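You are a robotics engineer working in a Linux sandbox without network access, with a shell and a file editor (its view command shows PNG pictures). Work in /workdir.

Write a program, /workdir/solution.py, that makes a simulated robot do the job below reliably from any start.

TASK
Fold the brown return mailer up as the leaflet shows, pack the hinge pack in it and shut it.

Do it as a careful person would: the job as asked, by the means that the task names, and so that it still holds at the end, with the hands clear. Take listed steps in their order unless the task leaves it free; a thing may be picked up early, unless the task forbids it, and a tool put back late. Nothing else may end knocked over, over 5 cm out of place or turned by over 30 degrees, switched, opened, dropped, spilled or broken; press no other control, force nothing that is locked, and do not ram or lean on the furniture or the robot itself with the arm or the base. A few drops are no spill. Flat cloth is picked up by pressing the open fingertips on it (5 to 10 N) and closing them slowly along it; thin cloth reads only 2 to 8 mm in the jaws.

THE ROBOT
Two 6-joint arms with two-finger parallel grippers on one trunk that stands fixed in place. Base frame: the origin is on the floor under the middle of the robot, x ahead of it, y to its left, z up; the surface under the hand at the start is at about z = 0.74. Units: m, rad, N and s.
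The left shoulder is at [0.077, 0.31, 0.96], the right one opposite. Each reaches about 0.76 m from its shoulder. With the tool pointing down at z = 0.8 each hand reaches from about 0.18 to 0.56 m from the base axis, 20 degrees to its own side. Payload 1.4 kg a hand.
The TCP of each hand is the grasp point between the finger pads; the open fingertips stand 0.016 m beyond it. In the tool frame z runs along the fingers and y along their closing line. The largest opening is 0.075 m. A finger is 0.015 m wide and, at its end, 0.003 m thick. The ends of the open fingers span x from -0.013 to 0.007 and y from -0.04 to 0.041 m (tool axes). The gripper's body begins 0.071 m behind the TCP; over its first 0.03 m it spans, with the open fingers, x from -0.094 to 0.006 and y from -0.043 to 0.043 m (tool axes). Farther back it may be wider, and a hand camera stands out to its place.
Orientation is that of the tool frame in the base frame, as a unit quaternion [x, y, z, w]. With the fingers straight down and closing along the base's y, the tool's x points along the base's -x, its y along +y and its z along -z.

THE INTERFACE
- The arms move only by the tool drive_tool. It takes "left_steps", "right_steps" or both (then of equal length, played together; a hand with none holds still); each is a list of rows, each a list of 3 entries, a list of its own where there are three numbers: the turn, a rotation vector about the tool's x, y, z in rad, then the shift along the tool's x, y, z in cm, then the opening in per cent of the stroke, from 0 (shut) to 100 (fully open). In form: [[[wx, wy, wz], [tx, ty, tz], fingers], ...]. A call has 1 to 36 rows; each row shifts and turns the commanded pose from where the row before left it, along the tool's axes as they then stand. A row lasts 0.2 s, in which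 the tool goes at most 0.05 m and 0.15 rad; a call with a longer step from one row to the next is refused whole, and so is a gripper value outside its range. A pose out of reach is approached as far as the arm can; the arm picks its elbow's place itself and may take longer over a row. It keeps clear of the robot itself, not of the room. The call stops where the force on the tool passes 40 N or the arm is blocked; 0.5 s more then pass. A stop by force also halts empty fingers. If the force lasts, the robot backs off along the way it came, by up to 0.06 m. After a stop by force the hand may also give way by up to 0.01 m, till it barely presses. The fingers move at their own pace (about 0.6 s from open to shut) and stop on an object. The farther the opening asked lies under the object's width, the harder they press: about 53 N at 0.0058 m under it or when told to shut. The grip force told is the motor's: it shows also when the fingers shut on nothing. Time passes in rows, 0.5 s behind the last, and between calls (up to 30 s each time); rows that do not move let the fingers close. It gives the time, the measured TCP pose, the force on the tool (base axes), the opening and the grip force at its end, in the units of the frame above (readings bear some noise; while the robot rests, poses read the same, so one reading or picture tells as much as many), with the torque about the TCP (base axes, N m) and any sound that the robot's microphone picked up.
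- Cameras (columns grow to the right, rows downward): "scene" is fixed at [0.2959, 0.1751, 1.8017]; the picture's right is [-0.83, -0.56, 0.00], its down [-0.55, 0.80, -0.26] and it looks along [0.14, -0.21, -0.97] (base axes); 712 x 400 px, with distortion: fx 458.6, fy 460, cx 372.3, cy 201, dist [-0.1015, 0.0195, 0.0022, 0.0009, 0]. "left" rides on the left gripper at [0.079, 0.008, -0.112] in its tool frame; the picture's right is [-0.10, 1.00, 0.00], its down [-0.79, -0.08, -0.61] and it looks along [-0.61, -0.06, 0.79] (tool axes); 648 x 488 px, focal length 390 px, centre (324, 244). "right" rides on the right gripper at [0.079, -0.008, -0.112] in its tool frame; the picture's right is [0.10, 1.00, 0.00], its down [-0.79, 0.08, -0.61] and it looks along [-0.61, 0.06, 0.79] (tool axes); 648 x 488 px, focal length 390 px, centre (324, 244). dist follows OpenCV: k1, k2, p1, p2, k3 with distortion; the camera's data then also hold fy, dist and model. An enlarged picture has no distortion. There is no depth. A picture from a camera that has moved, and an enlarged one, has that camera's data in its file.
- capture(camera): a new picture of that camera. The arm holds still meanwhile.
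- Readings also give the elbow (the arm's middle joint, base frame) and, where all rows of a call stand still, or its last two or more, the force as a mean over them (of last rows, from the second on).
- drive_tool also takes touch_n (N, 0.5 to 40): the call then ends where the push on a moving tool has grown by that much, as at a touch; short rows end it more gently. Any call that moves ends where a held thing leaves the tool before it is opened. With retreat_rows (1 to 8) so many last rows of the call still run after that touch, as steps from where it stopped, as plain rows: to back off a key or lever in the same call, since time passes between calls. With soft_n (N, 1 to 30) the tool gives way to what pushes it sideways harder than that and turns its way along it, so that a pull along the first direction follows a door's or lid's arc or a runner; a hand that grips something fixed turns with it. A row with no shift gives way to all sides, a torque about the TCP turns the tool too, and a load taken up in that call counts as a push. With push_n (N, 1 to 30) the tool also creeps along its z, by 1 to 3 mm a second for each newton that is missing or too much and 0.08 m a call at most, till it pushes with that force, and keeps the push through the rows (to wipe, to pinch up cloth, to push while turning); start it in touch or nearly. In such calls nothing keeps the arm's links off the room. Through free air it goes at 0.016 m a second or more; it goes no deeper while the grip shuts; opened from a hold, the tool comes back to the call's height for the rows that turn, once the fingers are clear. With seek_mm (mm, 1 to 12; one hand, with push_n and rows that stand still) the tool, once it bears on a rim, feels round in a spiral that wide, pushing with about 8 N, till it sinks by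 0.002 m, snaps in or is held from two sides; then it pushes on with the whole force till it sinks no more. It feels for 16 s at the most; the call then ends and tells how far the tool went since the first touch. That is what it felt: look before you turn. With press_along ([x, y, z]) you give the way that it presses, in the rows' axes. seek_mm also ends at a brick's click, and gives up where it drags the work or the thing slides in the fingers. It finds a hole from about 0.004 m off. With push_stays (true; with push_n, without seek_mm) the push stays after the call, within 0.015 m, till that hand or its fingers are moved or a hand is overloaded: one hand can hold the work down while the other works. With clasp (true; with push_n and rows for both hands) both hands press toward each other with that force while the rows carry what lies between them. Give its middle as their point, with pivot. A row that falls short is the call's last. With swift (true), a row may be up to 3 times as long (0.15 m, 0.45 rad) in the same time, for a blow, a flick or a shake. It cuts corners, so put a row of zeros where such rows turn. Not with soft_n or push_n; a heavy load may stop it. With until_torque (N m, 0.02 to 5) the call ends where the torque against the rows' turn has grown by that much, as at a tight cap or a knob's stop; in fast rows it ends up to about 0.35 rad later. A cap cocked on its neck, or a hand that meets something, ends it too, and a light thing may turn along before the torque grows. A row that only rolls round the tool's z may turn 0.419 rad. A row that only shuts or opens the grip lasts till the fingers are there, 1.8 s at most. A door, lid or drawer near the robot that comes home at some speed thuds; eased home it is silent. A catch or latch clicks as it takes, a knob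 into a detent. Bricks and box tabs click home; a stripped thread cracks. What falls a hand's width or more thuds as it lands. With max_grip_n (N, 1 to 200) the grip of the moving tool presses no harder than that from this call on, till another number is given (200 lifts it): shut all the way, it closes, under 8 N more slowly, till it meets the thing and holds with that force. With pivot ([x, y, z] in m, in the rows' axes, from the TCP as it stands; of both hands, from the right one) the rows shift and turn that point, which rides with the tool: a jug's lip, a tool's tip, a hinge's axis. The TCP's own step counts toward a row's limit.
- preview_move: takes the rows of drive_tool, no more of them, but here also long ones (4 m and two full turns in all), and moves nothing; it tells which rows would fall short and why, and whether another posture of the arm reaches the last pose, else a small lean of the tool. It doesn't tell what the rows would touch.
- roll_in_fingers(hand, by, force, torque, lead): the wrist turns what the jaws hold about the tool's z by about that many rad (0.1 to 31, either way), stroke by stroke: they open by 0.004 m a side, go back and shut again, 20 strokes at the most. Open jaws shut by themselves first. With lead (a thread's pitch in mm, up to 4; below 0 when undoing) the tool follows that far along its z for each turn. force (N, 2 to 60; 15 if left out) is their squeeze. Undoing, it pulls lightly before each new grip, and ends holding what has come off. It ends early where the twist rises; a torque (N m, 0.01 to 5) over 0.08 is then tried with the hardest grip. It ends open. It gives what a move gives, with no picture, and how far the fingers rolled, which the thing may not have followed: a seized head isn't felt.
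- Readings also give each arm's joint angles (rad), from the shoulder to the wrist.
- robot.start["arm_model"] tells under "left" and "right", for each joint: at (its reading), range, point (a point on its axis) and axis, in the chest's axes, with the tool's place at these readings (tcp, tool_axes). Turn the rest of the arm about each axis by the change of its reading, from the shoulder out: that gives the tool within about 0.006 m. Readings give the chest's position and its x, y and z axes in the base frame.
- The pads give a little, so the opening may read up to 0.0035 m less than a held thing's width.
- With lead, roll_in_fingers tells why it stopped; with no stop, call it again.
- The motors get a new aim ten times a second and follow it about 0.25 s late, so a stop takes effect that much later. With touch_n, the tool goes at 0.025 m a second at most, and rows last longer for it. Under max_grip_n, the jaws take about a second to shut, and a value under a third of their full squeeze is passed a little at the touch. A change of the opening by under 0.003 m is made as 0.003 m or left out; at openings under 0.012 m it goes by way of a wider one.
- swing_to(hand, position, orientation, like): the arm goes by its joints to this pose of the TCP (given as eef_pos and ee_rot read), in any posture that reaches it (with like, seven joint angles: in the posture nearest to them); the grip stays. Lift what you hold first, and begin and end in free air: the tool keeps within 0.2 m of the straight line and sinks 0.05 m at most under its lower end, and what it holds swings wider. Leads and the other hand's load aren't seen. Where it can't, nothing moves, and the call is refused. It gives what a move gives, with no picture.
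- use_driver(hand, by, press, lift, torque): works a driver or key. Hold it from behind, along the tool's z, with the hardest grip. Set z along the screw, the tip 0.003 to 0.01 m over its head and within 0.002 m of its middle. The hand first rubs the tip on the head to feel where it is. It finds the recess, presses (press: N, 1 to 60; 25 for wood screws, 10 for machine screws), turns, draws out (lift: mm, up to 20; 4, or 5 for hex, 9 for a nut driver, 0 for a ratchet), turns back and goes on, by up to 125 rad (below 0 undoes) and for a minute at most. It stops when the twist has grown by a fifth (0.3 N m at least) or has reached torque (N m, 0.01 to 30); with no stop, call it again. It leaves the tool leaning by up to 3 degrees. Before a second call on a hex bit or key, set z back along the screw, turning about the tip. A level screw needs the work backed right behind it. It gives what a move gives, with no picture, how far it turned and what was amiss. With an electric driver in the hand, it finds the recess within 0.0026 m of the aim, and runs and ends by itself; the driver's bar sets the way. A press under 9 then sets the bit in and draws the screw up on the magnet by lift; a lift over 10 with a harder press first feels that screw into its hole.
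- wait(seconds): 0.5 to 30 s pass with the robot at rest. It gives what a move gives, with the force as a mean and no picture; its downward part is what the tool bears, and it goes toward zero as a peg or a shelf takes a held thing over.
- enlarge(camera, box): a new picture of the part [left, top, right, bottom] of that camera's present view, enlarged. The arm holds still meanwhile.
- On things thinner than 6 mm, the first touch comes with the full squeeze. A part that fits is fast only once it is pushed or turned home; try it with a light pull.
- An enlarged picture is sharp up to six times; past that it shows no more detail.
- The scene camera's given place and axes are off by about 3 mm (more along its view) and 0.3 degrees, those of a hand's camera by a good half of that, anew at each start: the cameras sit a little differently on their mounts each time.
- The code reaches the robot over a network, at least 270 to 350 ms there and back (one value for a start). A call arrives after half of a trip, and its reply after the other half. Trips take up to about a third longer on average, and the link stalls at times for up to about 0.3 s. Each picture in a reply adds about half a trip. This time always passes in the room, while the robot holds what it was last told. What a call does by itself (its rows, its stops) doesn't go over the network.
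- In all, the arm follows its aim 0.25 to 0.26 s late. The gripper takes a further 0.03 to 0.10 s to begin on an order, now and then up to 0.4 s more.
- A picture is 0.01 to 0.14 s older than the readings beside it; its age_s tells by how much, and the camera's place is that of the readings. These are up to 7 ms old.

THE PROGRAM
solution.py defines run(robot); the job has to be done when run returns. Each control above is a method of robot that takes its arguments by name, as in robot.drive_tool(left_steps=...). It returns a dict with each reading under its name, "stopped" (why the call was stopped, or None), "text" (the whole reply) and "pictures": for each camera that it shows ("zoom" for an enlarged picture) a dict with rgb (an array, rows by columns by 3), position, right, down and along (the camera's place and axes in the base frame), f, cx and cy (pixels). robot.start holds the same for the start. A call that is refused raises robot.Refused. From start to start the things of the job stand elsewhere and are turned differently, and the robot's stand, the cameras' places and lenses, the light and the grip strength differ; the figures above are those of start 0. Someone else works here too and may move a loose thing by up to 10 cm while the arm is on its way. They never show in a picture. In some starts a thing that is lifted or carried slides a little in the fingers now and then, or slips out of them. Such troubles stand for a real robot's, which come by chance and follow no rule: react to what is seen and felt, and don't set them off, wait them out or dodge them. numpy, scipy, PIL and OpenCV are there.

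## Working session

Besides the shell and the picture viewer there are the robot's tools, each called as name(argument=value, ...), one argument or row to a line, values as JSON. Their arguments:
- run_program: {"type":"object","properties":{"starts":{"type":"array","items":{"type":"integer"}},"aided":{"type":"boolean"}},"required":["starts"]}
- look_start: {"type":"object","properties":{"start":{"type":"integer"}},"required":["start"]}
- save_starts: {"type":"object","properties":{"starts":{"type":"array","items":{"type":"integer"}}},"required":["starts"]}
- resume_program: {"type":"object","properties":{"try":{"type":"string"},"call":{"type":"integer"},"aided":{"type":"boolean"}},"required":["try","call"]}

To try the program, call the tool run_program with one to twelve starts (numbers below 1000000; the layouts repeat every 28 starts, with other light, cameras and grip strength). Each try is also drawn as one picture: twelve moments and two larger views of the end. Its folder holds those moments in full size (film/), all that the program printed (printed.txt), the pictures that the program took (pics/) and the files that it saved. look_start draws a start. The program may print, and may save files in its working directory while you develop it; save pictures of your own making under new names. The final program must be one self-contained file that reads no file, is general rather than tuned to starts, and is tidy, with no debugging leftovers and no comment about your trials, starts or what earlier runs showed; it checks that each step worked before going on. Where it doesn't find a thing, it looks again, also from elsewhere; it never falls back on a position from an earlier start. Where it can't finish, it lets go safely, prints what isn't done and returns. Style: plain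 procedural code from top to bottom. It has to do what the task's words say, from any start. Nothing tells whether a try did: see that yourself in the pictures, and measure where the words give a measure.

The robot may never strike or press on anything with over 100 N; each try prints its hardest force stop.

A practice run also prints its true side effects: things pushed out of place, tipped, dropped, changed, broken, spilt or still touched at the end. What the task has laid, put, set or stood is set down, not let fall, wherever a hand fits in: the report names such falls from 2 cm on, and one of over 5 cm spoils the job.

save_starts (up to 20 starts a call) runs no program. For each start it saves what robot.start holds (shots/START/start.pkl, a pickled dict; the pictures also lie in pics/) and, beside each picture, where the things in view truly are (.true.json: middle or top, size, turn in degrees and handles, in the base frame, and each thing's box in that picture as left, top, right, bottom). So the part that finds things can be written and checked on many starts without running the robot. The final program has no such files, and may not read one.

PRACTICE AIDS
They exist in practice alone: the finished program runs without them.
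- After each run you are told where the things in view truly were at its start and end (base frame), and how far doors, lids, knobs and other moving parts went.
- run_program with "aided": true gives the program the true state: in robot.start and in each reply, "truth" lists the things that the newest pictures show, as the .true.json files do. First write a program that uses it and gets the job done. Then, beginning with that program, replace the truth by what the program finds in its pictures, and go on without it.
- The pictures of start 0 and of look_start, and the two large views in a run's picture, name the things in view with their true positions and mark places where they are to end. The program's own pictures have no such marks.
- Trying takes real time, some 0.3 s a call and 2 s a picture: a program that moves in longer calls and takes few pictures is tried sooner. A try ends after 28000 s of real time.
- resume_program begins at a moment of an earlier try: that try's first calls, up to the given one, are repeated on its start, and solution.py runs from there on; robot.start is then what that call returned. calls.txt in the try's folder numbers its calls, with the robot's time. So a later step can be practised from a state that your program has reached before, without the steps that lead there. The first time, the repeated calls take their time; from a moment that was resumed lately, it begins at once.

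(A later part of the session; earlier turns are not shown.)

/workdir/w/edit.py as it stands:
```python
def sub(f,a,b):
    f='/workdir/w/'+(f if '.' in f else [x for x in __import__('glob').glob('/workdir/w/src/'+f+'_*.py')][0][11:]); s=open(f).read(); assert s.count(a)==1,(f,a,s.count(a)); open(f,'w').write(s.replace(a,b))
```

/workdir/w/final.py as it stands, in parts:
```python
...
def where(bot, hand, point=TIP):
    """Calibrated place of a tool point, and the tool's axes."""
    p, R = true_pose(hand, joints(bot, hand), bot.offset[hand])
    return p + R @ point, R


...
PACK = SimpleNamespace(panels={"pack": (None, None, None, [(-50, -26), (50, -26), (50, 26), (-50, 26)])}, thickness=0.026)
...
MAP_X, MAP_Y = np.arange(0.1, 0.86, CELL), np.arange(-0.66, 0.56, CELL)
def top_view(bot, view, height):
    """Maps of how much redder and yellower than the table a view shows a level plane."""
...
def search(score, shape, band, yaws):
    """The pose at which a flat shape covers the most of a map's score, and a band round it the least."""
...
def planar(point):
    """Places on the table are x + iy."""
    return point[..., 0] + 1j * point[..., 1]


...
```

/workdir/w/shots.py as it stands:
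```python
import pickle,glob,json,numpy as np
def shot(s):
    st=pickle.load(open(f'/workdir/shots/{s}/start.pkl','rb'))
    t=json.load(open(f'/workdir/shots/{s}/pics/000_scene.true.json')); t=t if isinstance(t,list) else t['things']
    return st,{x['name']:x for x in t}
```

View /workdir/w/m.jpg

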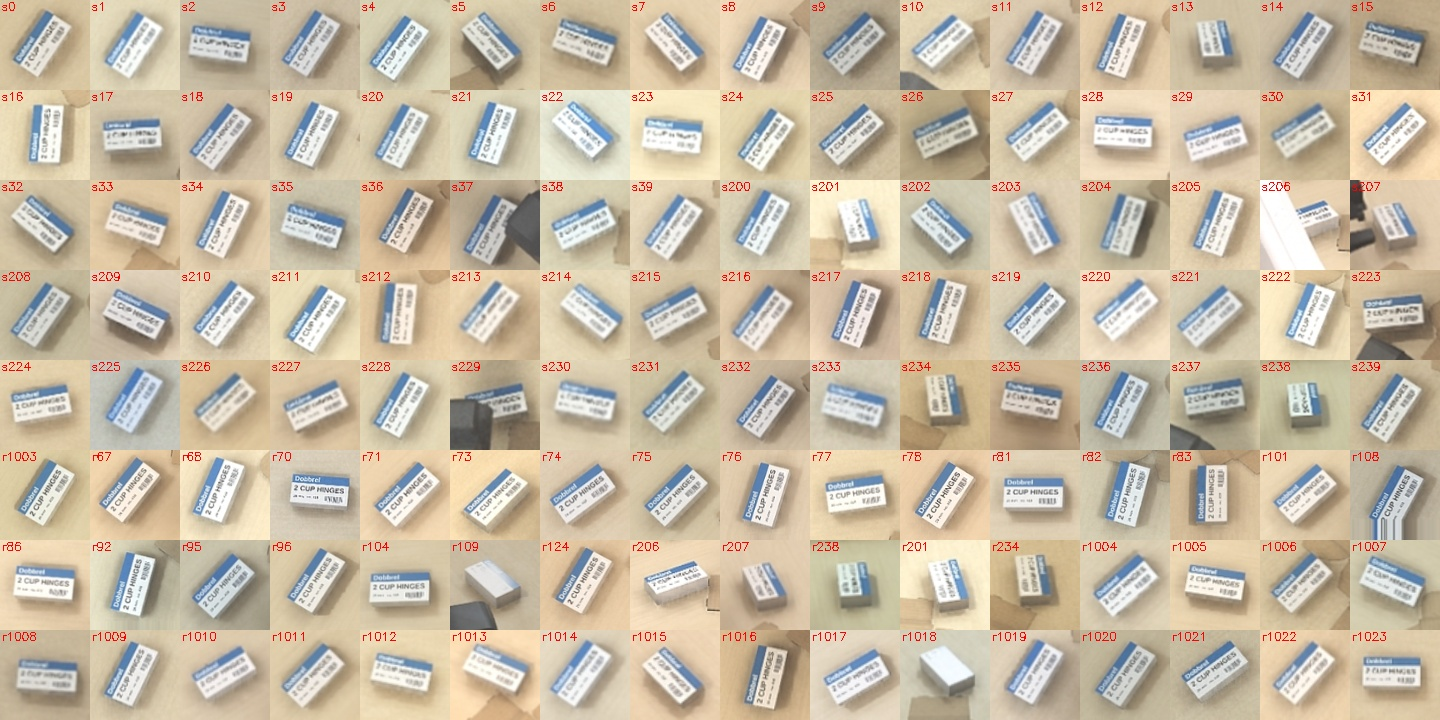

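```bash
cd /workdir/w; cat > packs2.py <<'E'
from t import *
import pickle
C=pickle.load(open('packs.pkl','rb'))
places=MAP_X[:,None]+1j*MAP_Y
def old(bot,yellow):
    blue = cv2.boxFilter(np.float32(yellow < -0.42), -1, (21, 21))
    return np.where(yellow < -0.12, np.where(blue > 0.02, 1.0, 0.3), np.isnan(yellow) * 0.3)
def new(bot,yellow):
    blue = cv2.boxFilter(np.float32(yellow < -0.42), -1, (21, 21))
    score=np.where(yellow < -0.12, np.where((blue > 0.02)&(blue<0.33), 1.0, 0.3), np.isnan(yellow) * 0.3)
    return np.where(MAP_Y>max(bot.rim[1],-0.5),score,0.3)
def new2(bot,yellow):
    blue = cv2.boxFilter(np.float32(yellow < -0.42), -1, (21, 21))
    return np.where(yellow < -0.12, np.where((blue > 0.02)&(blue<0.33), 1.0, 0.3), np.isnan(yellow) * 0.3)
for f in (old,new,new2):
    T=[];Fa=[]
    for n,bot,v,t in C:
        yellow=top_view(bot,v,PACK.thickness*.8)[1]; c=complex(*t['centre'][:2])
        val,p=search(f(bot,yellow),PACK,5,range(0,180,6)); T.append((round(val if abs(planar(p.origin)-c)<0.03 else -val,2),n))
        y2=np.where(np.abs(places-c)<0.09,0,yellow)
        val,p=search(f(bot,y2),PACK,5,range(0,180,6)); Fa.append((round(val,2),n,p.origin[:2].round(2).tolist()))
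    print(f.__name__,sorted(T)[:12]); print('   ',sorted(Fa)[::-1][:9])
E
python3 packs2.py
```

```text
old [(-0.64, 'r1018'), (0.28, 'r109'), (0.65, 's206'), (0.74, 's22'), (0.78, 's229'), (0.81, 'r108'), (0.83, 's37'), (0.88, 'r1010'), (0.88, 'r206'), (0.88, 's10'), (0.88, 's15'), (0.88, 's23')]
    [(0.83, 's7', [0.65, -0.64]), (0.82, 'r1015', [0.64, -0.64]), (0.81, 's32', [0.65, -0.64]), (0.8, 's209', [0.59, -0.64]), (0.75, 's203', [0.72, -0.64]), (0.73, 's4', [0.65, -0.64]), (0.72, 's23', [0.54, -0.64]), (0.72, 'r1012', [0.65, -0.64]), (0.71, 's15', [0.52, -0.61])]
new [(0.28, 'r109'), (0.29, 'r1018'), (0.65, 's206'), (0.74, 's22'), (0.78, 's229'), (0.81, 'r108'), (0.83, 's37'), (0.88, 'r1010'), (0.88, 'r206'), (0.88, 's10'), (0.88, 's15'), (0.88, 's23')]
    [(0.26, 's23', [0.12, 0.42]), (0.26, 's207', [0.12, 0.51]), (0.26, 'r86', [0.12, -0.42]), (0.26, 'r77', [0.12, -0.42]), (0.26, 'r74', [0.12, -0.43]), (0.26, 'r207', [0.12, 0.51]), (0.25, 's4', [0.12, -0.43]), (0.25, 's33', [0.12, 0.41]), (0.25, 's219', [0.12, -0.43])]
new2 [(0.28, 'r109'), (0.29, 'r1018'), (0.65, 's206'), (0.74, 's22'), (0.78, 's229'), (0.81, 'r108'), (0.83, 's37'), (0.88, 'r1010'), (0.88, 'r206'), (0.88, 's10'), (0.88, 's15'), (0.88, 's23')]
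    [(0.64, 'r1008', [0.46, -0.61]), (0.45, 'r1023', [0.5, -0.62]), (0.38, 's19', [0.47, -0.6]), (0.32, 's203', [0.64, -0.64]), (0.3, 's200', [0.72, -0.64]), (0.3, 'r1011', [0.49, -0.62]), (0.29, 's7', [0.65, -0.64]), (0.28, 's32', [0.64, -0.64]), (0.28, 'r1015', [0.64, -0.64])]
```

```bash
cd /workdir/w; python3 - <<'E'
from edit import sub
sub('b','''    """The pack is a patch of white with a blue stripe, with the table all round it."""
    yellow = top_view(bot, view, PACK.thickness * 0.8)[1]
    blue = cv2.boxFilter(np.float32(yellow < -0.42), -1, (21, 21))
    score = np.where(yellow < -0.12, np.where(blue > 0.02, 1.0, 0.3), np.isnan(yellow) * 0.3)
    value, pack = search(score, PACK, 5, range(0, 180, 6))
''','''    """The pack is a patch of white with a narrow blue stripe, with the table all round it."""
    yellow = top_view(bot, view, PACK.thickness * 0.8)[1]
    blue = cv2.boxFilter(np.float32(yellow < -0.42), -1, (21, 21))
    score = np.where(yellow < -0.12, np.where((blue > 0.02) & (blue < 0.33), 1.0, 0.3), np.isnan(yellow) * 0.3)
    value, pack = search(np.where(MAP_Y > bot.rim[1] + 0.08, score, 0.3), PACK, 5, range(0, 180, 6))
''')
E
./mk; python3 packs.py; cat ../runs/097_start1015/printed.txt; grep -n -v -E "drive_tool$|swing_to$|enlarge$|capture$|wait$" ../runs/097_start1015/calls.txt | head; cat src/e_fold.py
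```

```text
s206 [0.53 0.11] [0.52, 0.118] [ 0.25 -0.59  0.15]
s214 [0.64 0.18] [0.628, 0.188] [ 0.26 -0.53  0.39]
s234 [0.52 0.14] [0.52, 0.118] [ 0.15 -0.4   0.36]
s237 [0.64 0.09] [0.632, 0.091] [ 0.26 -0.58  0.35]
r67 [ 0.57 -0.01] [0.556, -0.007] [ 0.21 -0.58  0.23]
r109 None [0.691, 0.018] [ 0.3  -0.6   0.26]
r234 [0.52 0.13] [0.52, 0.118] [ 0.15 -0.42  0.36]
r1018 None [0.52, 0.118] [ 0.15 -0.6   0.36]
128
Trying to fold the left ears and side wall: a move was cut short.
Trying to pack the hinge pack: the hinge pack lies out of reach.
The mailer is folded, packed and shut.


# ---------------------------------------------------------------- holding and moving the box

def outward(box, hand):
    """The way from the box's middle to its end that faces this hand."""
    return -SIDE[hand] * box.axes[:, 0]


def crease_moment(length, angle, rest=0.0):
    """What a crease of some length resists with while it is being bent to an angle."""
    return CREASE * length * np.radians(max(0, angle - max(rest, 0.55 * (angle - 8))))


def check_card(bot, hand):
    if not 0.0012 < gap(bot, hand) < 0.008:
        raise Trouble("the card isn't in the jaws")


def pinch(bot, hand, P, R, opening, *detour):
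    come_to(bot, hand, P, R, opening, *detour)
    move(bot, hand, [shifted(bot, hand, opening=0)] * 3, max_grip_n=200)
    check_card(bot, hand)


def let_go(bot, hand, away=None):
    move(bot, hand, [slack(bot, hand)] + [slack(bot, hand, opening=gap(bot, hand) + 0.025)] * 3, max_grip_n=200)
    withdraw(bot, hand, away)
    park(bot, hand)


def partway(box, stand, part):
    origin = box.origin + part * (stand.origin - box.origin)
    return SimpleNamespace(shape=box.shape, origin=origin, angles=box.angles,
                           axes=turn(UP, part * wrapped(yaw_of(stand) - yaw_of(box))) @ box.axes)


def carry(bot, hand, stand, lift=0.008):
    """Draws the held box over the table to another stand."""
    (p, R), box = bot.aim[hand], bot.box
    stages = [(partway(box, stand, part), lift) for part in np.linspace(0, 1, 6)] + [(stand, 0)]
    move(bot, hand, [(stage.origin + Q @ (p - box.origin) + height * UP, Q @ R, None)
                     for stage, height in stages for Q in [stage.axes @ box.axes.T]], step=0.025, swing=0.1)
    bot.box = partway(box, stand, 1)
    check_card(bot, hand)


def front_grip(box, hand, angle):
    """Fingertips' place and tool axes that pinch the front wall from above, when it stands at an angle."""
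    out, Q = outward(box, hand), turn(-box.axes[:, 0], angle - 90)
    return spot(box, 0, -54, 1.4) + 0.052 * out + 0.0226 * Q @ UP, Q @ finned(leaning(32 * out), -out)


def take_front(bot, box, hand):
    P, R = front_grip(box, hand, box.angles["front"])
    pinch(bot, hand, P, R, 0.034, 0.05 * UP - 0.05 * R[:, 2], -0.05 * R[:, 2])


def bring_to(bot, stand, *loose):
    """Sees that the box is at a stand, and takes it there by its front wall if it isn't."""
    for _ in range(5):
        box = look(bot, *loose)
        if np.linalg.norm(box.origin - stand.origin) < 0.014 and abs(wrapped(yaw_of(box) - yaw_of(stand))) < 5:
            return box
        room = lambda hand, part: min(margin(hand, *front_grip(partway(box, stand, t), hand, box.angles["front"]))
                                      for t in np.linspace(0, part, 4))
        choices = [(part, room(hand, part), hand) for hand in SIDE for part in (1, 0.75, 0.5, 0.25) if room(hand, part) > 0.02]
        if not choices:
            break
        part, _, hand = max(choices)
        take_front(bot, box, hand)
        carry(bot, hand, partway(box, stand, part), 0.004)
        let_go(bot, hand)
    raise Trouble("the box doesn't come to its place")


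# ---------------------------------------------------------------- the front and the back wall

BACK_STAND = placed(MAILER, 0.39, -0.01, 165)
HANDOVER_STAND = placed(MAILER, 0.41, 0, -115)
CATCH_X = 72
FIRST_SET = 22


def low_grip(box, base, wall, depth=30):
    """Fingertips' place and tool axes that hold the front wall at an angle, with the base raised about the back crease."""
    ex, ey, _ = box.axes.T
    out = lambda angle: -ey * cos(angle) + UP * sin(angle)
    return spot(box, CATCH_X, 54, 1.4) + 0.108 * out(base) + (53 - depth) / 1000 * out(base + wall), finned(-out(base + wall), -ex)


def scoop(bot, box, y, z, dip=28):
    """The aim that brings the open left hand's lower fingertip to a place before the front wall."""
    R = low_grip(box, 0, dip)[1]
    return goal(bot, "left", spot(box, CATCH_X, y, z), R, 0.045, point=fingertip(R, -UP, 0.045))


def slip_under(bot, box, y, dip=28):
    move(bot, "left", [scoop(bot, box, -125, 6, dip)], step=0.01)
    R = where(bot, "left")[1]
    height = (where(bot, "left", fingertip(R, -UP, 0.045))[0][2] - TABLE) * 1000
    move(bot, "left", [scoop(bot, box, y, 11.5 - height, dip)], step=0.01)


def beneath(bot, box, angle, depth, opening, load=0.0, dip=28):
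    """The aim that lays the left hand's lower fingertip against the front wall's underside."""
    P, R = low_grip(box, 0, angle, depth)[0], low_grip(box, 0, max(dip, angle - 5))[1]
    normal = box.axes[:, 1] * sin(angle) + UP * cos(angle)
    return goal(bot, "left", P - normal * CARD / 2, R, opening, normal * load, point=fingertip(R, -UP, opening))


def raise_edge(bot, box):
    """The right hand stands on the base and rolls the front wall's edge off the table; the left slips under it and bends it up."""
    ex, ey, _ = box.axes.T
    span, push, upright = 0.069, -22 * UP, finned(-UP, -ex)
    rolled = lambda degrees: turn(-ex, degrees) @ upright
    inner, outer = lambda opening: fingertip(upright, ey, opening), lambda opening: fingertip(upright, -ey, opening)
    over = lambda y, z: goal(bot, "right", spot(box, -45, y, z), rolled(-11), span, point=outer(span))

    drive(bot, {"right": swung(bot, "right", over(-120, 50)) + [over(-120, 12)],
                "left": swung(bot, "left", scoop(bot, box, -165, 70)) + [scoop(bot, box, -150, 14)]}, max_grip_n=200)
    move(bot, "right", [over(-120, -4)] * 2, step=0.006)
    move(bot, "right", [over(-91, (where(bot, "right", outer(span))[0][2] - TABLE) * 1000 - 3)] * 2, step=0.006)
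    edge, level = where(bot, "right", outer(span))[0], -2
    for _ in range(3):
        R = rolled(level)
        move(bot, "right", [goal(bot, "right", edge + R @ (TIP - outer(span)), R, span, push)] * 3, step=0.008, swing=0.06)
        asked, level = level, np.degrees(np.arcsin(-np.sign(upright[:, 1] @ ey) * where(bot, "right")[1][2, 1]))
        if abs(asked - level) < 1.5:
            break
    R, bearing = rolled(level), inner(span * 0.4)
    stand = where(bot, "right", inner(span))[0] + R @ (bearing - inner(span))
    move(bot, "right", [goal(bot, "right", stand, R, 0.04, push, point=bearing)] * 7, max_grip_n=14)
    bite = gap(bot, "right")
    stand = where(bot, "right", inner(bite))[0]
    box.origin = box.origin + ey * ((where(bot, "right", outer(bite))[0] - spot(box, 0, -107)) @ ey)
    for more in (0, 5, 10):
        move(bot, "right", [goal(bot, "right", stand, rolled(level + more), 0.04, push, point=inner(bite))] * 2, swing=0.02)
        if gap(bot, "right") < max(0.05, bite - 0.006):
            raise Trouble("the front wall's edge slipped")
    slip_under(bot, box, -93)
    move(bot, "right", [goal(bot, "right", stand, rolled(level + 10), STROKE, push * 0.6, point=inner(STROKE))] * 2, max_grip_n=200)
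    move(bot, "left", [beneath(bot, box, angle, 14, 0.045, angle / 9) for angle in (18, 26, 35, 45, 52, 52, 52, 52)], step=0.008)
    move(bot, "left", [beneath(bot, box, angle, 14, 0.045) for angle in (38, 22)], step=0.008)
    move(bot, "left", [beneath(bot, box, angle, depth, 0.045) for angle, depth in ((18, 30), (24, 32))], step=0.008)


def catch_front(bot, box):
    """The left hand pinches the front wall, which it raises first if it still lies flat."""
    dip = max(28, box.angles.get("front", 0))
    if "front" in box.angles:
        move(bot, "left", swung(bot, "left", scoop(bot, box, -140, 70, dip)) + [scoop(bot, box, -130, 14, dip)], max_grip_n=200)
        slip_under(bot, box, -76, dip)
    else:
        raise_edge(bot, box)
    move(bot, "left", [beneath(bot, box, dip, 31, opening, dip=dip) for opening in (0.04, 0.03, 0.02, 0.01, 0, 0, 0, 0)])
    if "right" not in bot.parked:
        move(bot, "right", [slack(bot, "right"), slack(bot, "right", 0.08 * UP, 0)])
        park(bot, "right")
    check_card(bot, "left")
    box.angles["front"] = dip


def crease_back(bot, box):
    """The right hand pins the back wall and the left swings the base up about its crease."""
    ex, ey, _ = box.axes.T
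    P, R = spot(box, 20, 76, 3), finned(leaning(45 * ey), -ex)
    come_to(bot, "right", P + 0.012 * UP, R, 0, 0.01 * UP - 0.05 * R[:, 2])
    move(bot, "right", [goal(bot, "right", P, R, force=-UP * force) for force in (4.5, 18)], step=0.012)

    def raised(angle, load):
        along, normal = ey * cos(angle) - UP * sin(angle), ey * sin(angle) + UP * cos(angle)
        force = normal * crease_moment(0.182, angle) / 0.13 + along * 4 * sin(angle) ** 2
        return goal(bot, "left", *low_grip(box, angle, 28 - 28 * angle / 95), force=force * load)

    move(bot, "left", [raised(angle, 1) for angle in range(0, 97, 6)])
    box.angles["back"] = 40
    wait(bot, 10)
    move(bot, "left", [raised(angle, 0) for angle in (80, 68, 56)])
    check_card(bot, "left")
    withdraw(bot, "right", 0.06 * (UP - R[:, 2]))
    park(bot, "right")
    move(bot, "left", [raised(angle, 0) for angle in range(48, -1, -8)])


def hold_flat(bot, box):
    """The left hand holds the base down by the front wall."""
    ex, ey, _ = box.axes.T
    (P, R), hinge = low_grip(box, 0, 42), spot(box, CATCH_X, -54, 1.4)
    pressed = goal(bot, "left", hinge, R, force=-8 * UP + 3 * ey, moment=-0.2 * ex, point=TIP + R.T @ (hinge - P))
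    move(bot, "left", [pressed], step=0.01)
    check_card(bot, "left")
    box.angles["front"] = 38


def overbend_back(bot, box, most):
    """The right hand pushes the back wall far over, so that it will stand nearly upright."""
    (ex, ey, _), away = box.axes.T, heading(-90)

    def behind(angle):
        P = spot(box, 0, 54, 1.4) + 0.038 * (ey * cos(angle) + UP * sin(angle)) + 0.004 * (ey * sin(angle) - UP * cos(angle))
        return P, finned(leaning(np.interp(angle, (45, 90, 150), (66, 52, 22)) * away), -ex), None

    P, R, _ = behind(45)
    come_to(bot, "right", P + 0.02 * away, R, 0, 0.14 * away + 0.02 * UP, 0.1 * away)
    trace(bot, {"right": [behind(angle) for angle in (*range(52, most, 8), most, most, most)]})
    wait(bot, 10)
    move(bot, "right", [goal(bot, "right", *behind(angle)) for angle in (130, 110, 90, 75)], step=0.015)
    box.angles.update({"back": 84, "left back ear": -12, "right back ear": -12})
    withdraw(bot, "right")
    park(bot, "right")


def bend_front(bot, box, hand, P, R, angle, rest, down):
    """The aim that holds the pinched front wall at an angle and the box on the table; P, R: the grip with the wall upright."""
    ex, hinge = box.axes[:, 0], spot(box, 0, -54, 1.4)
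    hinge = hinge + ex * ((P - hinge) @ ex)
    moment = -ex * crease_moment(0.182, angle, rest)
    return goal(bot, hand, hinge, turn(-ex, angle - 90) @ R, None, -UP * down, moment, TIP + R.T @ (hinge - P))


def crease_front(bot, box):
    P, R = low_grip(box, 0, 90, 22)
    bent = partial(bend_front, bot, box, "left", P, R)
    move(bot, "left", [bent(angle, FIRST_SET, 8) for angle in range(45, 116, 10)], step=0.01, swing=0.1)
    wait(bot, 10)
    move(bot, "left", [bent(angle, 90, 0) for angle in (100, 85, 70, 64)], step=0.01, swing=0.1)
    check_card(bot, "left")
    box.angles["front"] = 62


def raise_walls(bot):
    if "front" not in bot.box.angles:
        slide_blank(bot)
    if bot.box.angles.get("front", 0) < 55:
        catch_front(bot, look(bot, *sorted(bot.box.angles.keys() & {"back", "front"})))
        carry(bot, "left", BACK_STAND)
        if "back" not in bot.box.angles:
            if apart(look(bot), BACK_STAND) > 0.014:
                carry(bot, "left", BACK_STAND)
                look(bot)
            crease_back(bot, bot.box)
        hold_flat(bot, bot.box)
        look(bot, "back", "front")
        for most in (152, 156, 160):
            overbend_back(bot, bot.box, most)
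            if look(bot, "back", "front").angles["back"] > 85:
                break
        if bot.box.angles["back"] < 75:
            raise Trouble("the back wall doesn't stay up")
        crease_front(bot, bot.box)
        carry(bot, "left", HANDOVER_STAND)
        bot.box.angles["back"] = 74
        let_go(bot, "left")


# ---------------------------------------------------------------- the ears and the side walls

# For the back and the front ear: its angles, and the hand's lean outward and backward at each.
EAR_LEAN = {1: ((0, 45, 90, 155), (32, 33, 30, 20), (0, -20, -36, -45)),
            -1: ((0, 45, 90, 155), (20, 28, 28, 32), (-31, -31, -22, -6))}
ARM_ROOM = 0.40  # from the box's middle to the table's rim, so that the low wrist keeps off what stands beyond it
# Angle of the outer wall, curl of the inner wall, dip of the fingers and their opening in mm.
SIDE_PATH = ((12, 0, 34, 0), (30, 0, 30, 0), (50, 0, 28, 0), (70, 0, 28, 15), (90, 0, 30, 40), (90, 25, 36, 50), (90, 50, 44, 56),
             (90, 75, 52, 58), (90, 100, 62, 56), (90, 125, 72, 48), (90, 145, 80, 37), (90, 162, 86, 25), (90, 180, 90, 11))


def ear_pose(box, hand, end, angle):
    """The shut fingers against the outer face of the back (1) or front (-1) ear, and the force that bends it."""
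    out, ey = outward(box, hand), box.axes[:, 1]
    along, way = out * cos(angle) - end * ey * sin(angle), -out * sin(angle) - end * ey * cos(angle)
    at, outwards, backwards = EAR_LEAN[end]
    lean = np.interp(angle, at, outwards) * out + np.interp(angle, at, backwards) * ey
    P = spot(box, 0, 54 * end, 20) + 0.09 * out + 0.037 * along - 0.006 * way
    return P, finned(leaning(lean), ey + 0.55 * max(end, 0) * out), 0, way * crease_moment(0.048, angle) / 0.037


def fold_ear(bot, box, hand, end):
    out = outward(box, hand)
    P, R = ear_pose(box, hand, end, 0)[:2]
    box.angles[hand + (" back ear" if end > 0 else " front ear")] = 80
    for _ in range(3):
        come_to(bot, hand, P + box.axes[:, 1] * (0.036 if end > 0 else -0.014), R, 0, 0.05 * out + 0.06 * UP, 0.04 * out)
        strayed = trace(bot, {hand: [ear_pose(box, hand, end, angle) for angle in (*range(0, 155, 14), 155, 155)]})
        wait(bot, 6)
        move(bot, hand, [goal(bot, hand, *ear_pose(box, hand, end, angle)[:2]) for angle in (135, 110, 85, 65)], step=0.015)
        move(bot, hand, [shifted(bot, hand, 0.03 * out + 0.06 * UP)])
        if max(strayed[3:]) < 0.016:
            return
    raise Trouble("the fingers catch while they fold an ear")


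def right_back(bot, box, hand):
    """Pushes the back wall upright by the lid's wing."""
    out, ey = outward(box, hand), box.axes[:, 1]
    R = finned(leaning(58 * unit(out - 0.25 * ey)), ey)
    behind = lambda angle, x: goal(bot, hand, spot(box, 0, 60 + 112 * cos(angle) / sin(angle), 113.4) + x * out, R, 0)
    move(bot, hand, [behind(85, 0.16), behind(62, 0.155), behind(62, 0.108)], step=0.025)
    move(bot, hand, [behind(angle, 0.108) for angle in (80, 100, 100, 100, 100)], step=0.012)
    move(bot, hand, [behind(80, 0.108), behind(75, 0.16)], step=0.02)


def side_pose(box, hand, outer, curl, dip, opening):
    """The upper fingertip on the inner wall, which is curled over from the outer wall."""
    out, ey = outward(box, hand), box.axes[:, 1]
    e = lambda angle: out * cos(angle) + UP * sin(angle)
    tip = (spot(box, 0, -8, 1.4) + 0.0933 * out + 0.053 * e(outer) + 0.007 * e(outer + min(curl, 90))
           + np.interp(curl, (0, 140), (0.03, 0.044)) * e(outer + curl) - 0.002 * e(outer + curl + 90))
    R = tool(-e(dip) + ey * np.interp(outer + curl, (0, 150), (0.2, 0.5)), e(90 + dip))
    return tip - e(90 + dip) * opening / 2000, R @ turn(UP, 180 * (R[:, 0] @ ey > 0)), opening / 1000


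def side_grip(box, hand):
    P, R, _ = side_pose(box, hand, *SIDE_PATH[-1])
    return P + 0.005 * UP, R


def hold_by_front(bot, box, hand):
    """Holds the box down by its front wall; gives the aims that would lift the box's far end a little."""
    take_front(bot, box, hand)
    P, R = front_grip(box, hand, 90)
    rest, box.angles["front"] = box.angles["front"], 88
    bent = partial(bend_front, bot, box, hand, P, R)
    move(bot, hand, [bent(rest, rest, 5), bent(88, rest, 12)], step=0.01, swing=0.1)
    p, eased, _ = bent(64, 90, 0)
    return [bent(70, 90, 3), (p + 0.04 * UP, eased, None)]


def hold_by_side(bot, box, hand):
    """Holds the box down by its finished side wall; gives the aims that would lift the box's far end a little."""
    (P, R), inward = side_grip(box, hand), np.cross(outward(box, hand), UP)
    come_to(bot, hand, P, R, 0.034, 0.04 * UP - 0.06 * R[:, 2], -0.06 * R[:, 2])
    move(bot, hand, [shifted(bot, hand, opening=0)] * 3 + [goal(bot, hand, P, R, 0, -12 * UP, 0.5 * inward)] * 2, max_grip_n=200)
    if not 0.005 < gap(bot, hand) < 0.016:
        raise Trouble("the side wall isn't in the jaws")
    return [goal(bot, hand, P, R), goal(bot, hand, P + 0.002 * UP, turn(inward, -8) @ R)]


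def roll_side(bot, box, hand, tilting):
    """While the other hand tilts the box, the fingers slip under the side wall; then they raise it and roll it over the ears."""
    holder, out = OTHER[hand], outward(box, hand)
    held = (*bot.aim[holder], None)
    P, R, _ = side_pose(box, hand, 0, *SIDE_PATH[0][1:])
    P = P + 0.01 * UP - 0.012 * box.axes[:, 1]
    move(bot, holder, tilting)
    come_to(bot, hand, P + 0.038 * out, R, 0, 0.05 * UP)
    move(bot, hand, [goal(bot, hand, P, R), goal(bot, hand, *side_pose(box, hand, *SIDE_PATH[0]))], step=0.012)
    move(bot, holder, [tilting[0], held], step=0.012)
    trace(bot, {hand: [side_pose(box, hand, *state) for state in between(SIDE_PATH[1:-1], 2)]})


def seat_tabs(bot, box, hand):
    """Squeezes the double wall and rocks it inward till both of its tabs have clicked into the base."""
    (P, R), inward = side_grip(box, hand), np.cross(outward(box, hand), UP)
    for push in (15, 24):
        move(bot, hand, [goal(bot, hand, P, R, 0)] * 4, max_grip_n=200)
        held = where(bot, hand)[0]
        for angle in (0, 6, 12, 17, 22):
            if bot.clicks < 2:
                rocked = goal(bot, hand, held, turn(inward, angle) @ R, 0, -push * UP, inward * min(0.8, angle / 6))
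                move(bot, hand, [rocked] * 3, max_grip_n=2 * push)
        if bot.clicks >= 2:
            return
        move(bot, hand, [slack(bot, hand), goal(bot, hand, P, R, 0.025)], step=0.01)
    raise Trouble("the side wall's tabs don't click")


def close_end(bot, hand):
    holder = OTHER[hand]
    second = holder + " inner" in bot.box.angles
    aside = np.clip(bot.rim[2] - ARM_ROOM, -0.145, 0) if hand == "left" else 0
    box = bring_to(bot, nudged(SIDE_STAND, vec(0, aside, 0, 0, 0, 0)), *(["lid"] if second else ["back", "front"]))
    tilting = (hold_by_side if second else hold_by_front)(bot, box, holder)
    box = look(bot) if second else look(bot, "back", "front")
    for end in (1, -1):
        fold_ear(bot, box, hand, end)
    if not second:
        right_back(bot, box, hand)
    bot.clicks = 0
    roll_side(bot, box, hand, tilting)
    if second:
        let_go(bot, holder)
    seat_tabs(bot, box, hand)
    box.angles.update({name: 90 for name in box.shape.panels if name.startswith(hand) and "wing" not in name})
    box.angles.update(front=90, back=89 if second else 86)
    for free in sorted(SIDE.keys() - bot.parked):
        let_go(bot, free)
```

```bash
cd /workdir/w; cat src/a_base.py
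```

```text
"""Folds the return mailer as the leaflet shows, packs the hinge pack in it and shuts it.

Places on the mailer are given in mm in its own frame: the origin lies under the middle of the base,
x points to the right wall and y to the lid. Angles are in degrees, except those of the joints.
"""
from contextlib import suppress
from functools import partial
from itertools import product
from types import SimpleNamespace

import cv2
import numpy as np
from scipy.ndimage import map_coordinates
from scipy.spatial.distance import cdist
from scipy.spatial.transform import Rotation

TABLE = 0.74
UP = np.array([0, 0, 1.0])
SIDE = {"left": 1.0, "right": -1.0}
OTHER = {"left": "right", "right": "left"}
SHOULDER = {hand: np.array([0.06, 0.3 * side, 0.96]) for hand, side in SIDE.items()}
STROKE = 0.075
TIP = np.array([0, 0, 0.016])
WRIST = np.array([-0.0438, 0, -0.1666])
CAMERA = np.array([0.079, 0, -0.112])
KNUCKLE = np.array([-0.094, 0, -0.071])
# Balls that cover the hand: their middles in the tool frame and their radii.
HAND = np.array([(0, 0.015, 0.005, 0.015), (0, -0.015, 0.005, 0.015), (0, 0, -0.035, 0.035), (0, 0, -0.095, 0.04),
                 (-0.06, 0, -0.1, 0.04), (*CAMERA, 0.03), (*WRIST, 0.045)])
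UPPER, FORE, FORE_OFFSET, LINK = 0.264, 0.2522, 0.24, 0.0737
LOW = np.array([-2.583, -1.536, 0.33, -1.536, 0.035, -2.059])
HIGH = np.array([3.019, 2.059, 3.054, 1.536, 3.107, 2.059])
STIFFNESS = np.array([80, 80, 80, 10, 10, 10.0])
MOST_LEAD = np.array([10, 10, 8, 3.5, 3.5, 1.2]) / STIFFNESS
CARD = 0.0028
CREASE = 2.75  # N m per rad and per metre of crease


class Trouble(Exception):
    """A step did not come out as it should."""


# ---------------------------------------------------------------- geometry

def vec(*numbers):
    return np.array(numbers, float)


def unit(v):
    return v / np.linalg.norm(v)


def rot(v):
    return cv2.Rodrigues(np.asarray(v, float))[0]


def turn(axis, degrees):
    return rot(axis * np.radians(degrees))


def sin(degrees):
    return np.sin(np.radians(degrees))


def cos(degrees):
    return np.cos(np.radians(degrees))


def wrapped(degrees):
    return (degrees + 180) % 360 - 180


def azimuth(v):
    return np.degrees(np.arctan2(v[1], v[0]))


def heading(degrees):
    return vec(cos(degrees), sin(degrees), 0)


def between(rows, count):
    """The rows of a table with evenly spaced ones put in, so many steps from each to the next."""
    rows = np.array(rows, float)
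    return [a + (b - a) * i / count for a, b in zip(rows, rows[1:]) for i in range(count)] + [rows[-1]]


def tool(along, closing):
    """Tool axes with the fingers along one direction and the closing line as near another as may be."""
    z = unit(along)
    y = unit(closing - z * (closing @ z))
    return np.stack([np.cross(y, z), y, z], 1)


def finned(along, fin):
    """Tool axes with the fingers along one direction and their broad backs toward another."""
    return tool(along, np.cross(fin, along))


def leaning(lean):
    """Direction of fingers that point down while the hand leans by a level vector of degrees."""
    return rot(np.radians(np.cross(UP, lean))) @ -UP


def fingertip(R, side, opening):
    """The tool point at the inner edge of the fingertip that lies toward a direction."""
    return TIP + vec(0, np.sign(R[:, 1] @ side) * opening / 2, 0)


# ---------------------------------------------------------------- the arms

def link_axes(yaw, pitch):
    """Axes of a link that is pitched from the vertical in the arm's plane; z runs along it."""
    return rot(UP * yaw) @ rot(vec(0, pitch, 0))


def forward(hand, q):
    s = SIDE[hand]
    yaw = -s * q[0]
    last = link_axes(yaw, q[1] + q[2] + q[3])
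    wrist = (SHOULDER[hand] + 0.02 * heading(np.degrees(yaw)) + UPPER * link_axes(yaw, q[1])[:, 2]
             + FORE * link_axes(yaw, q[1] + q[2] - FORE_OFFSET)[:, 2] + LINK * last[:, 2])
    R = last @ rot(vec(-s * (q[4] - np.pi / 2), 0, 0)) @ rot(vec(0, 0, -s * q[5]))
    return wrist - R @ WRIST, R


def inverse(hand, p, R):
    """Joint angles for a TCP pose, and how far they stay from their limits (negative: out of reach)."""
    s = SIDE[hand]
    v = p + R @ WRIST - SHOULDER[hand]
    yaw = np.arctan2(v[1], v[0])
    z = rot(-UP * yaw) @ R[:, 2]
    pitch = np.arctan2(z[0], z[2]) % (2 * np.pi)
    swing = np.arcsin(np.clip(-z[1], -1, 1))
    M = (link_axes(yaw, pitch) @ rot(vec(swing, 0, 0))).T @ R
    out, high = np.hypot(v[0], v[1]) - 0.02 - LINK * np.sin(pitch), v[2] - LINK * np.cos(pitch)
    span = np.hypot(out, high)
    bend = np.arccos(np.clip((span ** 2 - UPPER ** 2 - FORE ** 2) / (2 * UPPER * FORE), -1, 1))
    shoulder = np.arctan2(out, high) - np.arctan2(FORE * np.sin(bend), UPPER + FORE * np.cos(bend))
    elbow = bend + FORE_OFFSET
    q = vec(-s * yaw, shoulder, elbow, pitch - shoulder - elbow, np.pi / 2 - s * swing, -s * np.arctan2(M[1, 0], M[0, 0]))
    return q, min((q - LOW).min(), (HIGH - q).min(), (UPPER + FORE - span) * 10)


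def jacobian(hand, q, point=TIP):
    """How a point of the tool and the tool's axes move with each joint."""
    p, R = forward(hand, q)
    columns = []
    for step in np.eye(6) * 1e-5:
        p1, R1 = forward(hand, q + step)
        columns.append(np.r_[p1 - p + (R1 - R) @ point, Rotation.from_matrix(R1 @ R.T).as_rotvec()] / 1e-5)
    return np.array(columns).T


def off_trunk(p, R):
    """How far the wrist and the camera keep from the robot's front or flank."""
    balls = (p + R @ WRIST, 0.04), (p + R @ CAMERA, 0.025)
    return min(max(x - 0.172, abs(y) - 0.48) - size for (x, y, _), size in balls)


def margin(hand, P, R):
    """How well the arm reaches a pose of the fingertips."""
    return min(inverse(hand, P - R @ TIP, R)[1], off_trunk(P - R @ TIP, R) * 10)


def read_pose(bot, hand):
    return np.array(bot.reply[hand + "_eef_pos"]), Rotation.from_quat(bot.reply[hand + "_ee_rot"]).as_matrix()


def joints(bot, hand):
    return inverse(hand, *read_pose(bot, hand))[0]


def true_pose(hand, q, offset):
    """The TCP's pose, given the offsets of the six joints and the shift and turn of the shoulder."""
    (p, R), Q = forward(hand, q + offset[:6]), rot(offset[9:])
    return SHOULDER[hand] + offset[6:9] + Q @ (p - SHOULDER[hand]), Q @ R


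def where(bot, hand, point=TIP):
    """Calibrated place of a tool point, and the tool's axes."""
    p, R = true_pose(hand, joints(bot, hand), bot.offset[hand])
    return p + R @ point, R


def gap(bot, hand):
    return bot.reply[hand + "_finger_gap"]


def aim_at(hand, q, opening=None):
    return (*forward(hand, np.clip(q, LOW + 0.02, HIGH - 0.02)), opening)


def from_shoulder(bot, hand, P, R):
    """A pose with the shift and turn of the shoulder taken out."""
    Q = rot(-bot.offset[hand][9:])
    return SHOULDER[hand] + Q @ (P - SHOULDER[hand] - bot.offset[hand][6:9]), Q @ R


def goal(bot, hand, P, R, opening=None, force=None, moment=None, point=TIP):
    """The aim that brings a tool point to P while the soft arm exerts a force and a moment there."""
    q, room = inverse(hand, *from_shoulder(bot, hand, P - R @ point, R))
    if room < -0.06:
        raise Trouble(f"the {hand} hand can't reach {np.round(P, 2)}")
    wrench = np.r_[np.zeros(3) if force is None else force, np.zeros(3) if moment is None else moment]
    if wrench.any():
        q = q + jacobian(hand, q, point).T @ wrench / STIFFNESS
    return aim_at(hand, q - bot.offset[hand][:6], opening)


def home_pose(hand):
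    return vec(0.29, 0.4 * SIDE[hand], 0.92), finned(-UP, heading(0))


def shifted(bot, hand, shift=np.zeros(3), opening=None):
    p, R = bot.aim[hand]
    return p + shift, R, opening


def slack(bot, hand, shift=np.zeros(3), opening=None):
    """The aim that lets the hand's push go, shifted."""
    p, R = read_pose(bot, hand)
    return p + shift, R, opening


def swing_between(bot, hand, start, end):
    """A path by the joints from one aim to another. It doesn't dip, and arches over the mailer if need be."""
    q0, q1 = inverse(hand, *start[:2])[0], inverse(hand, *end[:2])[0]
    floor, card = min(start[0][2], end[0][2]), raised_card(bot.box)

    def arch(rise, count):
        poses = [forward(hand, q0 + (q1 - q0) * t - vec(0, rise, 0, 0, 0, 0) * min(1, 5 * t, 5 - 5 * t))
                 for t in np.arange(1, count) / count]
        return [(p + UP * max(0, floor - p[2]), R, end[2]) for p, R in poses]

    def crowding(rise):
        clear = [(cdist(p + HAND[:, :3] @ R.T, card) - HAND[:, 3:]).min(initial=1) for p, R, _ in arch(rise, 20)]
        return np.mean(np.minimum(np.array(clear) - 0.025, 0) ** 2) + 2e-5 * rise

    rise = min(np.arange(0, 0.7, 0.1), key=crowding)
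    return arch(rise, max(int(np.abs(q1 - q0).max() / 0.25) + 1, 10 * (rise > 0))) + [end]


def swung(bot, hand, end):
    """A swing from the present aim to another; a hand that is parked far out comes by way of its home."""
    home = goal(bot, hand, *home_pose(hand), end[2])
    if hand in bot.parked and np.linalg.norm(bot.aim[hand][0] - home[0]) > 0.04:
        return swing_between(bot, hand, bot.aim[hand], home) + swing_between(bot, hand, home, end)
    return swing_between(bot, hand, bot.aim[hand], end)


def rows_for(bot, hand, path, step, swing):
    p0, R0 = bot.aim[hand]
    rows = []
    for p1, R1, opening in path:
        p1, R1, _ = aim_at(hand, inverse(hand, p1 + vec(max(0, -off_trunk(p1, R1)), 0, 0), R1)[0])
        if opening is not None:
            bot.opening[hand] = float(np.clip(opening / STROKE * 100, 0, 100))
        spin = Rotation.from_matrix(R0.T @ R1).as_rotvec()
        count = int(max(1, np.ceil(np.linalg.norm(p1 - p0) / step), np.ceil(np.linalg.norm(spin) / swing)))
        for i in range(count):
            shift = (R0 @ rot(spin * i / count)).T @ (p1 - p0) / count
            rows.append([(spin / count).tolist(), (shift * 100).tolist(), bot.opening[hand]])
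        p0, R0 = p1, R1
    bot.aim[hand] = p0, R0
    return rows


def drive(bot, paths, step=0.04, swing=0.13, **options):
    """Plays paths of aims (place, axes, opening), given by hand, together; False where they ended because a hold was lost."""
    rows = {hand: rows_for(bot, hand, path, step, swing) for hand, path in paths.items()}
    count = max(len(r) for r in rows.values())
    bot.parked -= set(paths)
    for hand in rows:
        rows[hand] += [[[0, 0, 0], [0, 0, 0], bot.opening[hand]]] * (count - len(rows[hand]))
    idle = {hand: (read_pose(bot, hand), [(*bot.aim[hand], None)]) for hand in SIDE if hand not in paths}
    for i in range(0, count, 36):
        bot.reply = bot.robot.drive_tool(**{hand + "_steps": r[i:i + 36] for hand, r in rows.items()}, **options)
        text = bot.reply["text"]
        bot.clicks += text.count("click")
        if bot.reply["stopped"] or "out of reach" in text:
            bot.aim.update({hand: read_pose(bot, hand) for hand in rows})
            if "now the measured one" in text:
                bot.aim.update({hand: stood for hand, (stood, _) in idle.items()})
            if "left the tool" not in text:
                raise Trouble("a move was cut short")
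            for hand in idle.keys() - bot.parked:
                move(bot, hand, idle[hand][1], step=0.015)
            return False
    return True


def move(bot, hand, path, **options):
    drive(bot, {hand: path}, **options)


def trace(bot, paths, steady=None):
    """Takes the fingertips through poses (place, axes, opening and any force foreseen), given by hand, against whatever resists.

    After each step the joints are aimed further by what they have fallen short. A steady hand keeps its place.
    Gives how far the fingertips strayed at each step.
    """
    count = max(len(path) for path in paths.values())
    if steady:
        paths = {**paths, steady: [(*where(bot, steady), None)] * count}
    lead = {hand: inverse(hand, *bot.aim[hand])[0] - joints(bot, hand) for hand in paths}
    aimed = lambda hand, *pose: inverse(hand, *goal(bot, hand, *pose)[:2])[0]
    strayed = []
    for i in range(count):
        aims = {hand: [aim_at(hand, aimed(hand, *path[i]) + lead[hand], path[i][2])] for hand, path in paths.items()}
        drive(bot, aims, step=0.015, swing=0.1)
        for hand, path in paths.items():
            lead[hand] = np.clip(lead[hand] + 0.8 * (aimed(hand, *path[i][:2]) - joints(bot, hand)), -MOST_LEAD, MOST_LEAD)
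        strayed.append(max(np.linalg.norm(where(bot, hand)[0] - path[i][0]) for hand, path in paths.items()))
    return strayed


def settle(bot, hand, P, R):
    """In free air, takes out what the joints' friction leaves of the way to a pose."""
    for _ in range(3):
        if np.linalg.norm(P - where(bot, hand)[0]) < 0.0015:
            break
        trace(bot, {hand: [(P, R, None)]})


def come_to(bot, hand, P, R, opening, *detour):
    """Swings the hand to P plus the first of some shifts, and goes on by the others to P."""
    move(bot, hand, swung(bot, hand, goal(bot, hand, P + detour[0], R, opening))
         + [goal(bot, hand, P + shift, R) for shift in detour[1:]] + [goal(bot, hand, P, R)], step=0.03)
    settle(bot, hand, P, R)


def withdraw(bot, hand, away=None):
    """Draws the hand off by a shift, or else back along its fingers."""
    away = -0.06 * read_pose(bot, hand)[1][:, 2] if away is None else away
    move(bot, hand, [slack(bot, hand), slack(bot, hand, away)], step=0.025)


def hidden(hand, P, R, eye):
    """How much of the working area an arm hides from a place."""
    q = inverse(hand, P - R @ TIP, R)[0]
    elbow = SHOULDER[hand] + UPPER * link_axes(-SIDE[hand] * q[0], q[1])[:, 2]
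    arm = np.array(between([SHOULDER[hand], elbow, *(P + (point - TIP) @ R.T for point in (WRIST * 1.45, TIP, CAMERA))], 6)) - eye
    rays = np.array([unit(vec(x, y, TABLE) - eye) for x, y in product(np.arange(0.28, 0.69, 0.04), np.arange(-0.34, 0.25, 0.04))])
    return (np.linalg.norm(np.cross(rays[:, None], arm), axis=2).min(1) < 0.05).mean()


def parking(hand, eye):
    """A pose beside the work in which the arm hides little of it."""
    poses = [home_pose(hand)]
    poses += [(SHOULDER[hand] + radius * heading(way * SIDE[hand]) - 0.02 * UP, finned(-UP, heading(way * SIDE[hand])))
              for way, radius in product((45, 60, 75, 90), (0.3, 0.35, 0.4))]
    return min((pose for pose in poses if margin(hand, *pose) > 0),
               key=lambda pose: hidden(hand, *pose, eye) + 0.2 * np.linalg.norm(pose[0] - poses[0][0]))


def park(bot, *hands):
    """Takes hands out of the way, and aims them there outright, since steps add up their errors."""
    def path(hand):
        home = goal(bot, hand, *home_pose(hand))
        return swung(bot, hand, home) + swing_between(bot, hand, home, goal(bot, hand, *bot.parking[hand]))

    for _ in range(3):
        if drive(bot, {hand: path(hand) for hand in hands}):
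            break
    for hand in hands:
        p, R = bot.aim[hand]
        bot.reply = bot.robot.swing_to(hand=hand, position=p.tolist(), orientation=Rotation.from_matrix(R).as_quat().tolist())
    bot.parked |= set(hands)


def wait(bot, seconds):
    bot.reply = bot.robot.wait(seconds=seconds)
```

```bash
cd /workdir; head -5 runs/097_start1015/calls.txt; grep -n -i -E "stop|force|N\b" runs/097_start1015/calls.txt | head; wc -l runs/097_start1015/calls.txt; ls runs/097_start1015/pics | grep png | tr '\n' ' ' | cut -c1-1500; awk '{printf "%s:%s:%s ", $1,$2,substr($4,1,2)}' runs/097_start1015/calls.txt | cut -c1-200
```

```text
1 1.9 s drive_tool
2 2.9 s swing_to
3 3.9 s swing_to
4 4.2 s enlarge
5 4.8 s enlarge
681 runs/097_start1015/calls.txt
000_left.png 000_right.png 000_scene.png 004_zoom.png 005_zoom.png 006_zoom.png 009_left.png 013_left.png 016_left.png 018_left.png 021_left.png 025_left.png 030_right.png 033_right.png 037_right.png 041_right.png 044_right.png 046_right.png 050_zoom.png 051_zoom.png 052_zoom.png 054_zoom.png 055_zoom.png 056_zoom.png 057_zoom.png 058_zoom.png 059_zoom.png 069_zoom.png 070_zoom.png 081_zoom.png 082_zoom.png 083_zoom.png 086_left.png 088_left.png 091_left.png 093_left.png 096_left.png 098_left.png 100_left.png 105_right.png 107_right.png 110_right.png 112_right.png 115_right.png 117_right.png 119_right.png 123_zoom.png 124_zoom.png 125_zoom.png 127_zoom.png 128_zoom.png 129_zoom.png 151_zoom.png 167_zoom.png 193_zoom.png 204_zoom.png 216_zoom.png 222_zoom.png 280_zoom.png 290_zoom.png 295_zoom.png 379_zoom.png 391_zoom.png 397_zoom.png 478_zoom.png 480_left.png 483_zoom.png 484_zoom.png 494_zoom.png 495_zoom.png 502_zoom.png 503_zoom.png 511_zoom.png 512_zoom.png 519_zoom.png 528_zoom.png 529_zoom.png 532_left.png 535_zoom.png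 536_zoom.png 545_zoom.png 546_zoom.png 547_zoom.png 549_left.png 554_zoom.png 569_zoom.png 571_left.png 574_zoom.png 611_right.png 614_zoom.png 615_zoom.png 650_left.png 653_zoom.png 654_zoom.png 665_zoom.png 682_left.png 685_zoom.png 735_right.png 738_zoom.png 
1:1.9:dr 2:2.9:sw 3:3.9:sw 4:4.2:en 5:4.8:en 6:5.6:en 7:10.5:dr 8:10.8:ca 9:16.3:dr 10:16.6:ca 11:22.4:dr 12:22.8:ca 13:27.4:dr 14:27.7:ca 15:31.2:dr 16:31.5:ca 17:39.8:dr 18:41.2:dr 19:41.5:ca 20:47.
```

```bash
cd /workdir; awk '{d=$2-p; p=$2; if ($1>=190 && $1<=330) printf "%s:%s%.1f ", $1,substr($4,1,2),d}' runs/097_start1015/calls.txt; ls runs/097_start1015/film; cd w; python3 - <<'E'
import cv2,numpy as np
ims=[cv2.imread(f'/workdir/runs/097_start1015/pics/{n}_zoom.png') for n in ('222','280','295')]
cv2.imwrite('m.jpg',np.hstack([cv2.resize(i,None,fx=400/i.shape[0],fy=400/i.shape[0]) for i in ims]))
E
```

```text
190:dr1.3 191:dr1.0 192:dr1.2 193:dr1.3 194:dr1.0 195:dr1.3 196:dr1.1 197:dr1.1 198:dr1.0 199:dr1.1 200:dr1.0 201:dr1.1 202:dr1.1 203:wa6.8 204:dr2.2 205:dr1.3 206:dr3.1 207:dr1.1 208:dr1.0 209:dr1.0 210:dr1.1 211:dr1.0 212:dr1.1 213:dr1.1 214:dr1.0 215:dr1.1 216:dr1.0 217:dr1.1 218:dr1.1 219:dr1.1 220:dr1.0 221:dr1.1 222:dr1.0 223:wa6.8 224:dr2.3 225:dr1.2 226:dr2.9 227:dr3.0 228:dr1.8 229:dr2.1 230:dr2.4 231:dr2.1 232:dr1.8 233:dr1.9 234:dr1.6 235:dr3.1 236:sw1.2 237:dr1.8 238:dr1.7 239:dr5.1 240:sw1.0 241:en0.4 242:dr6.5 243:dr1.1 244:dr1.6 245:dr2.3 246:dr1.8 247:dr1.6 248:dr4.1 249:sw1.1 250:en0.3 251:dr6.8 252:dr1.1 253:dr1.9 254:dr1.8 255:en0.3 256:dr6.2 257:dr1.1 258:dr1.4 259:dr1.3 260:dr1.2 261:dr1.2 262:dr1.1 263:dr1.0 264:dr1.1 265:dr1.0 266:dr1.1 267:dr1.0 268:dr1.0 269:dr1.1 270:dr1.0 271:dr1.2 272:wa6.8 273:dr2.2 274:dr1.3 275:dr3.0 276:dr1.1 277:dr1.2 278:dr1.0 279:dr1.0 280:dr1.1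 281:dr1.0 282:dr1.1 283:dr1.0 284:dr1.1 285:dr1.0 286:dr1.1 287:dr1.0 288:dr1.0 289:dr1.1 290:dr1.1 291:wa6.8 292:dr2.2 293:dr1.2 294:dr2.9 295:dr3.0 296:dr1.9 297:dr1.8 298:dr2.5 299:dr1.0 300:dr2.1 301:dr2.2 302:dr1.5 303:dr1.0 304:dr1.0 305:dr1.6 306:dr1.5 307:dr1.6 308:dr1.0 309:dr1.6 310:dr1.0 311:dr1.6 312:dr1.0 313:dr1.0 314:dr1.1 315:dr1.0 316:dr1.8 317:dr1.2 318:dr1.3 319:dr1.5 320:dr1.1 321:dr1.5 322:dr1.6 323:dr1.6 324:dr1.7 325:dr1.6 326:dr1.5 327:dr2.0 328:dr1.6 329:dr4.5 330:sw1.1 00_0s.png
01_40s.png
02_94s.png
03_142s.png
04_221s.png
05_325s.png
06_503s.png
07_689s.png
08_895s.png
09_1051s.png
10_1227s.png
11_1377s.png
```

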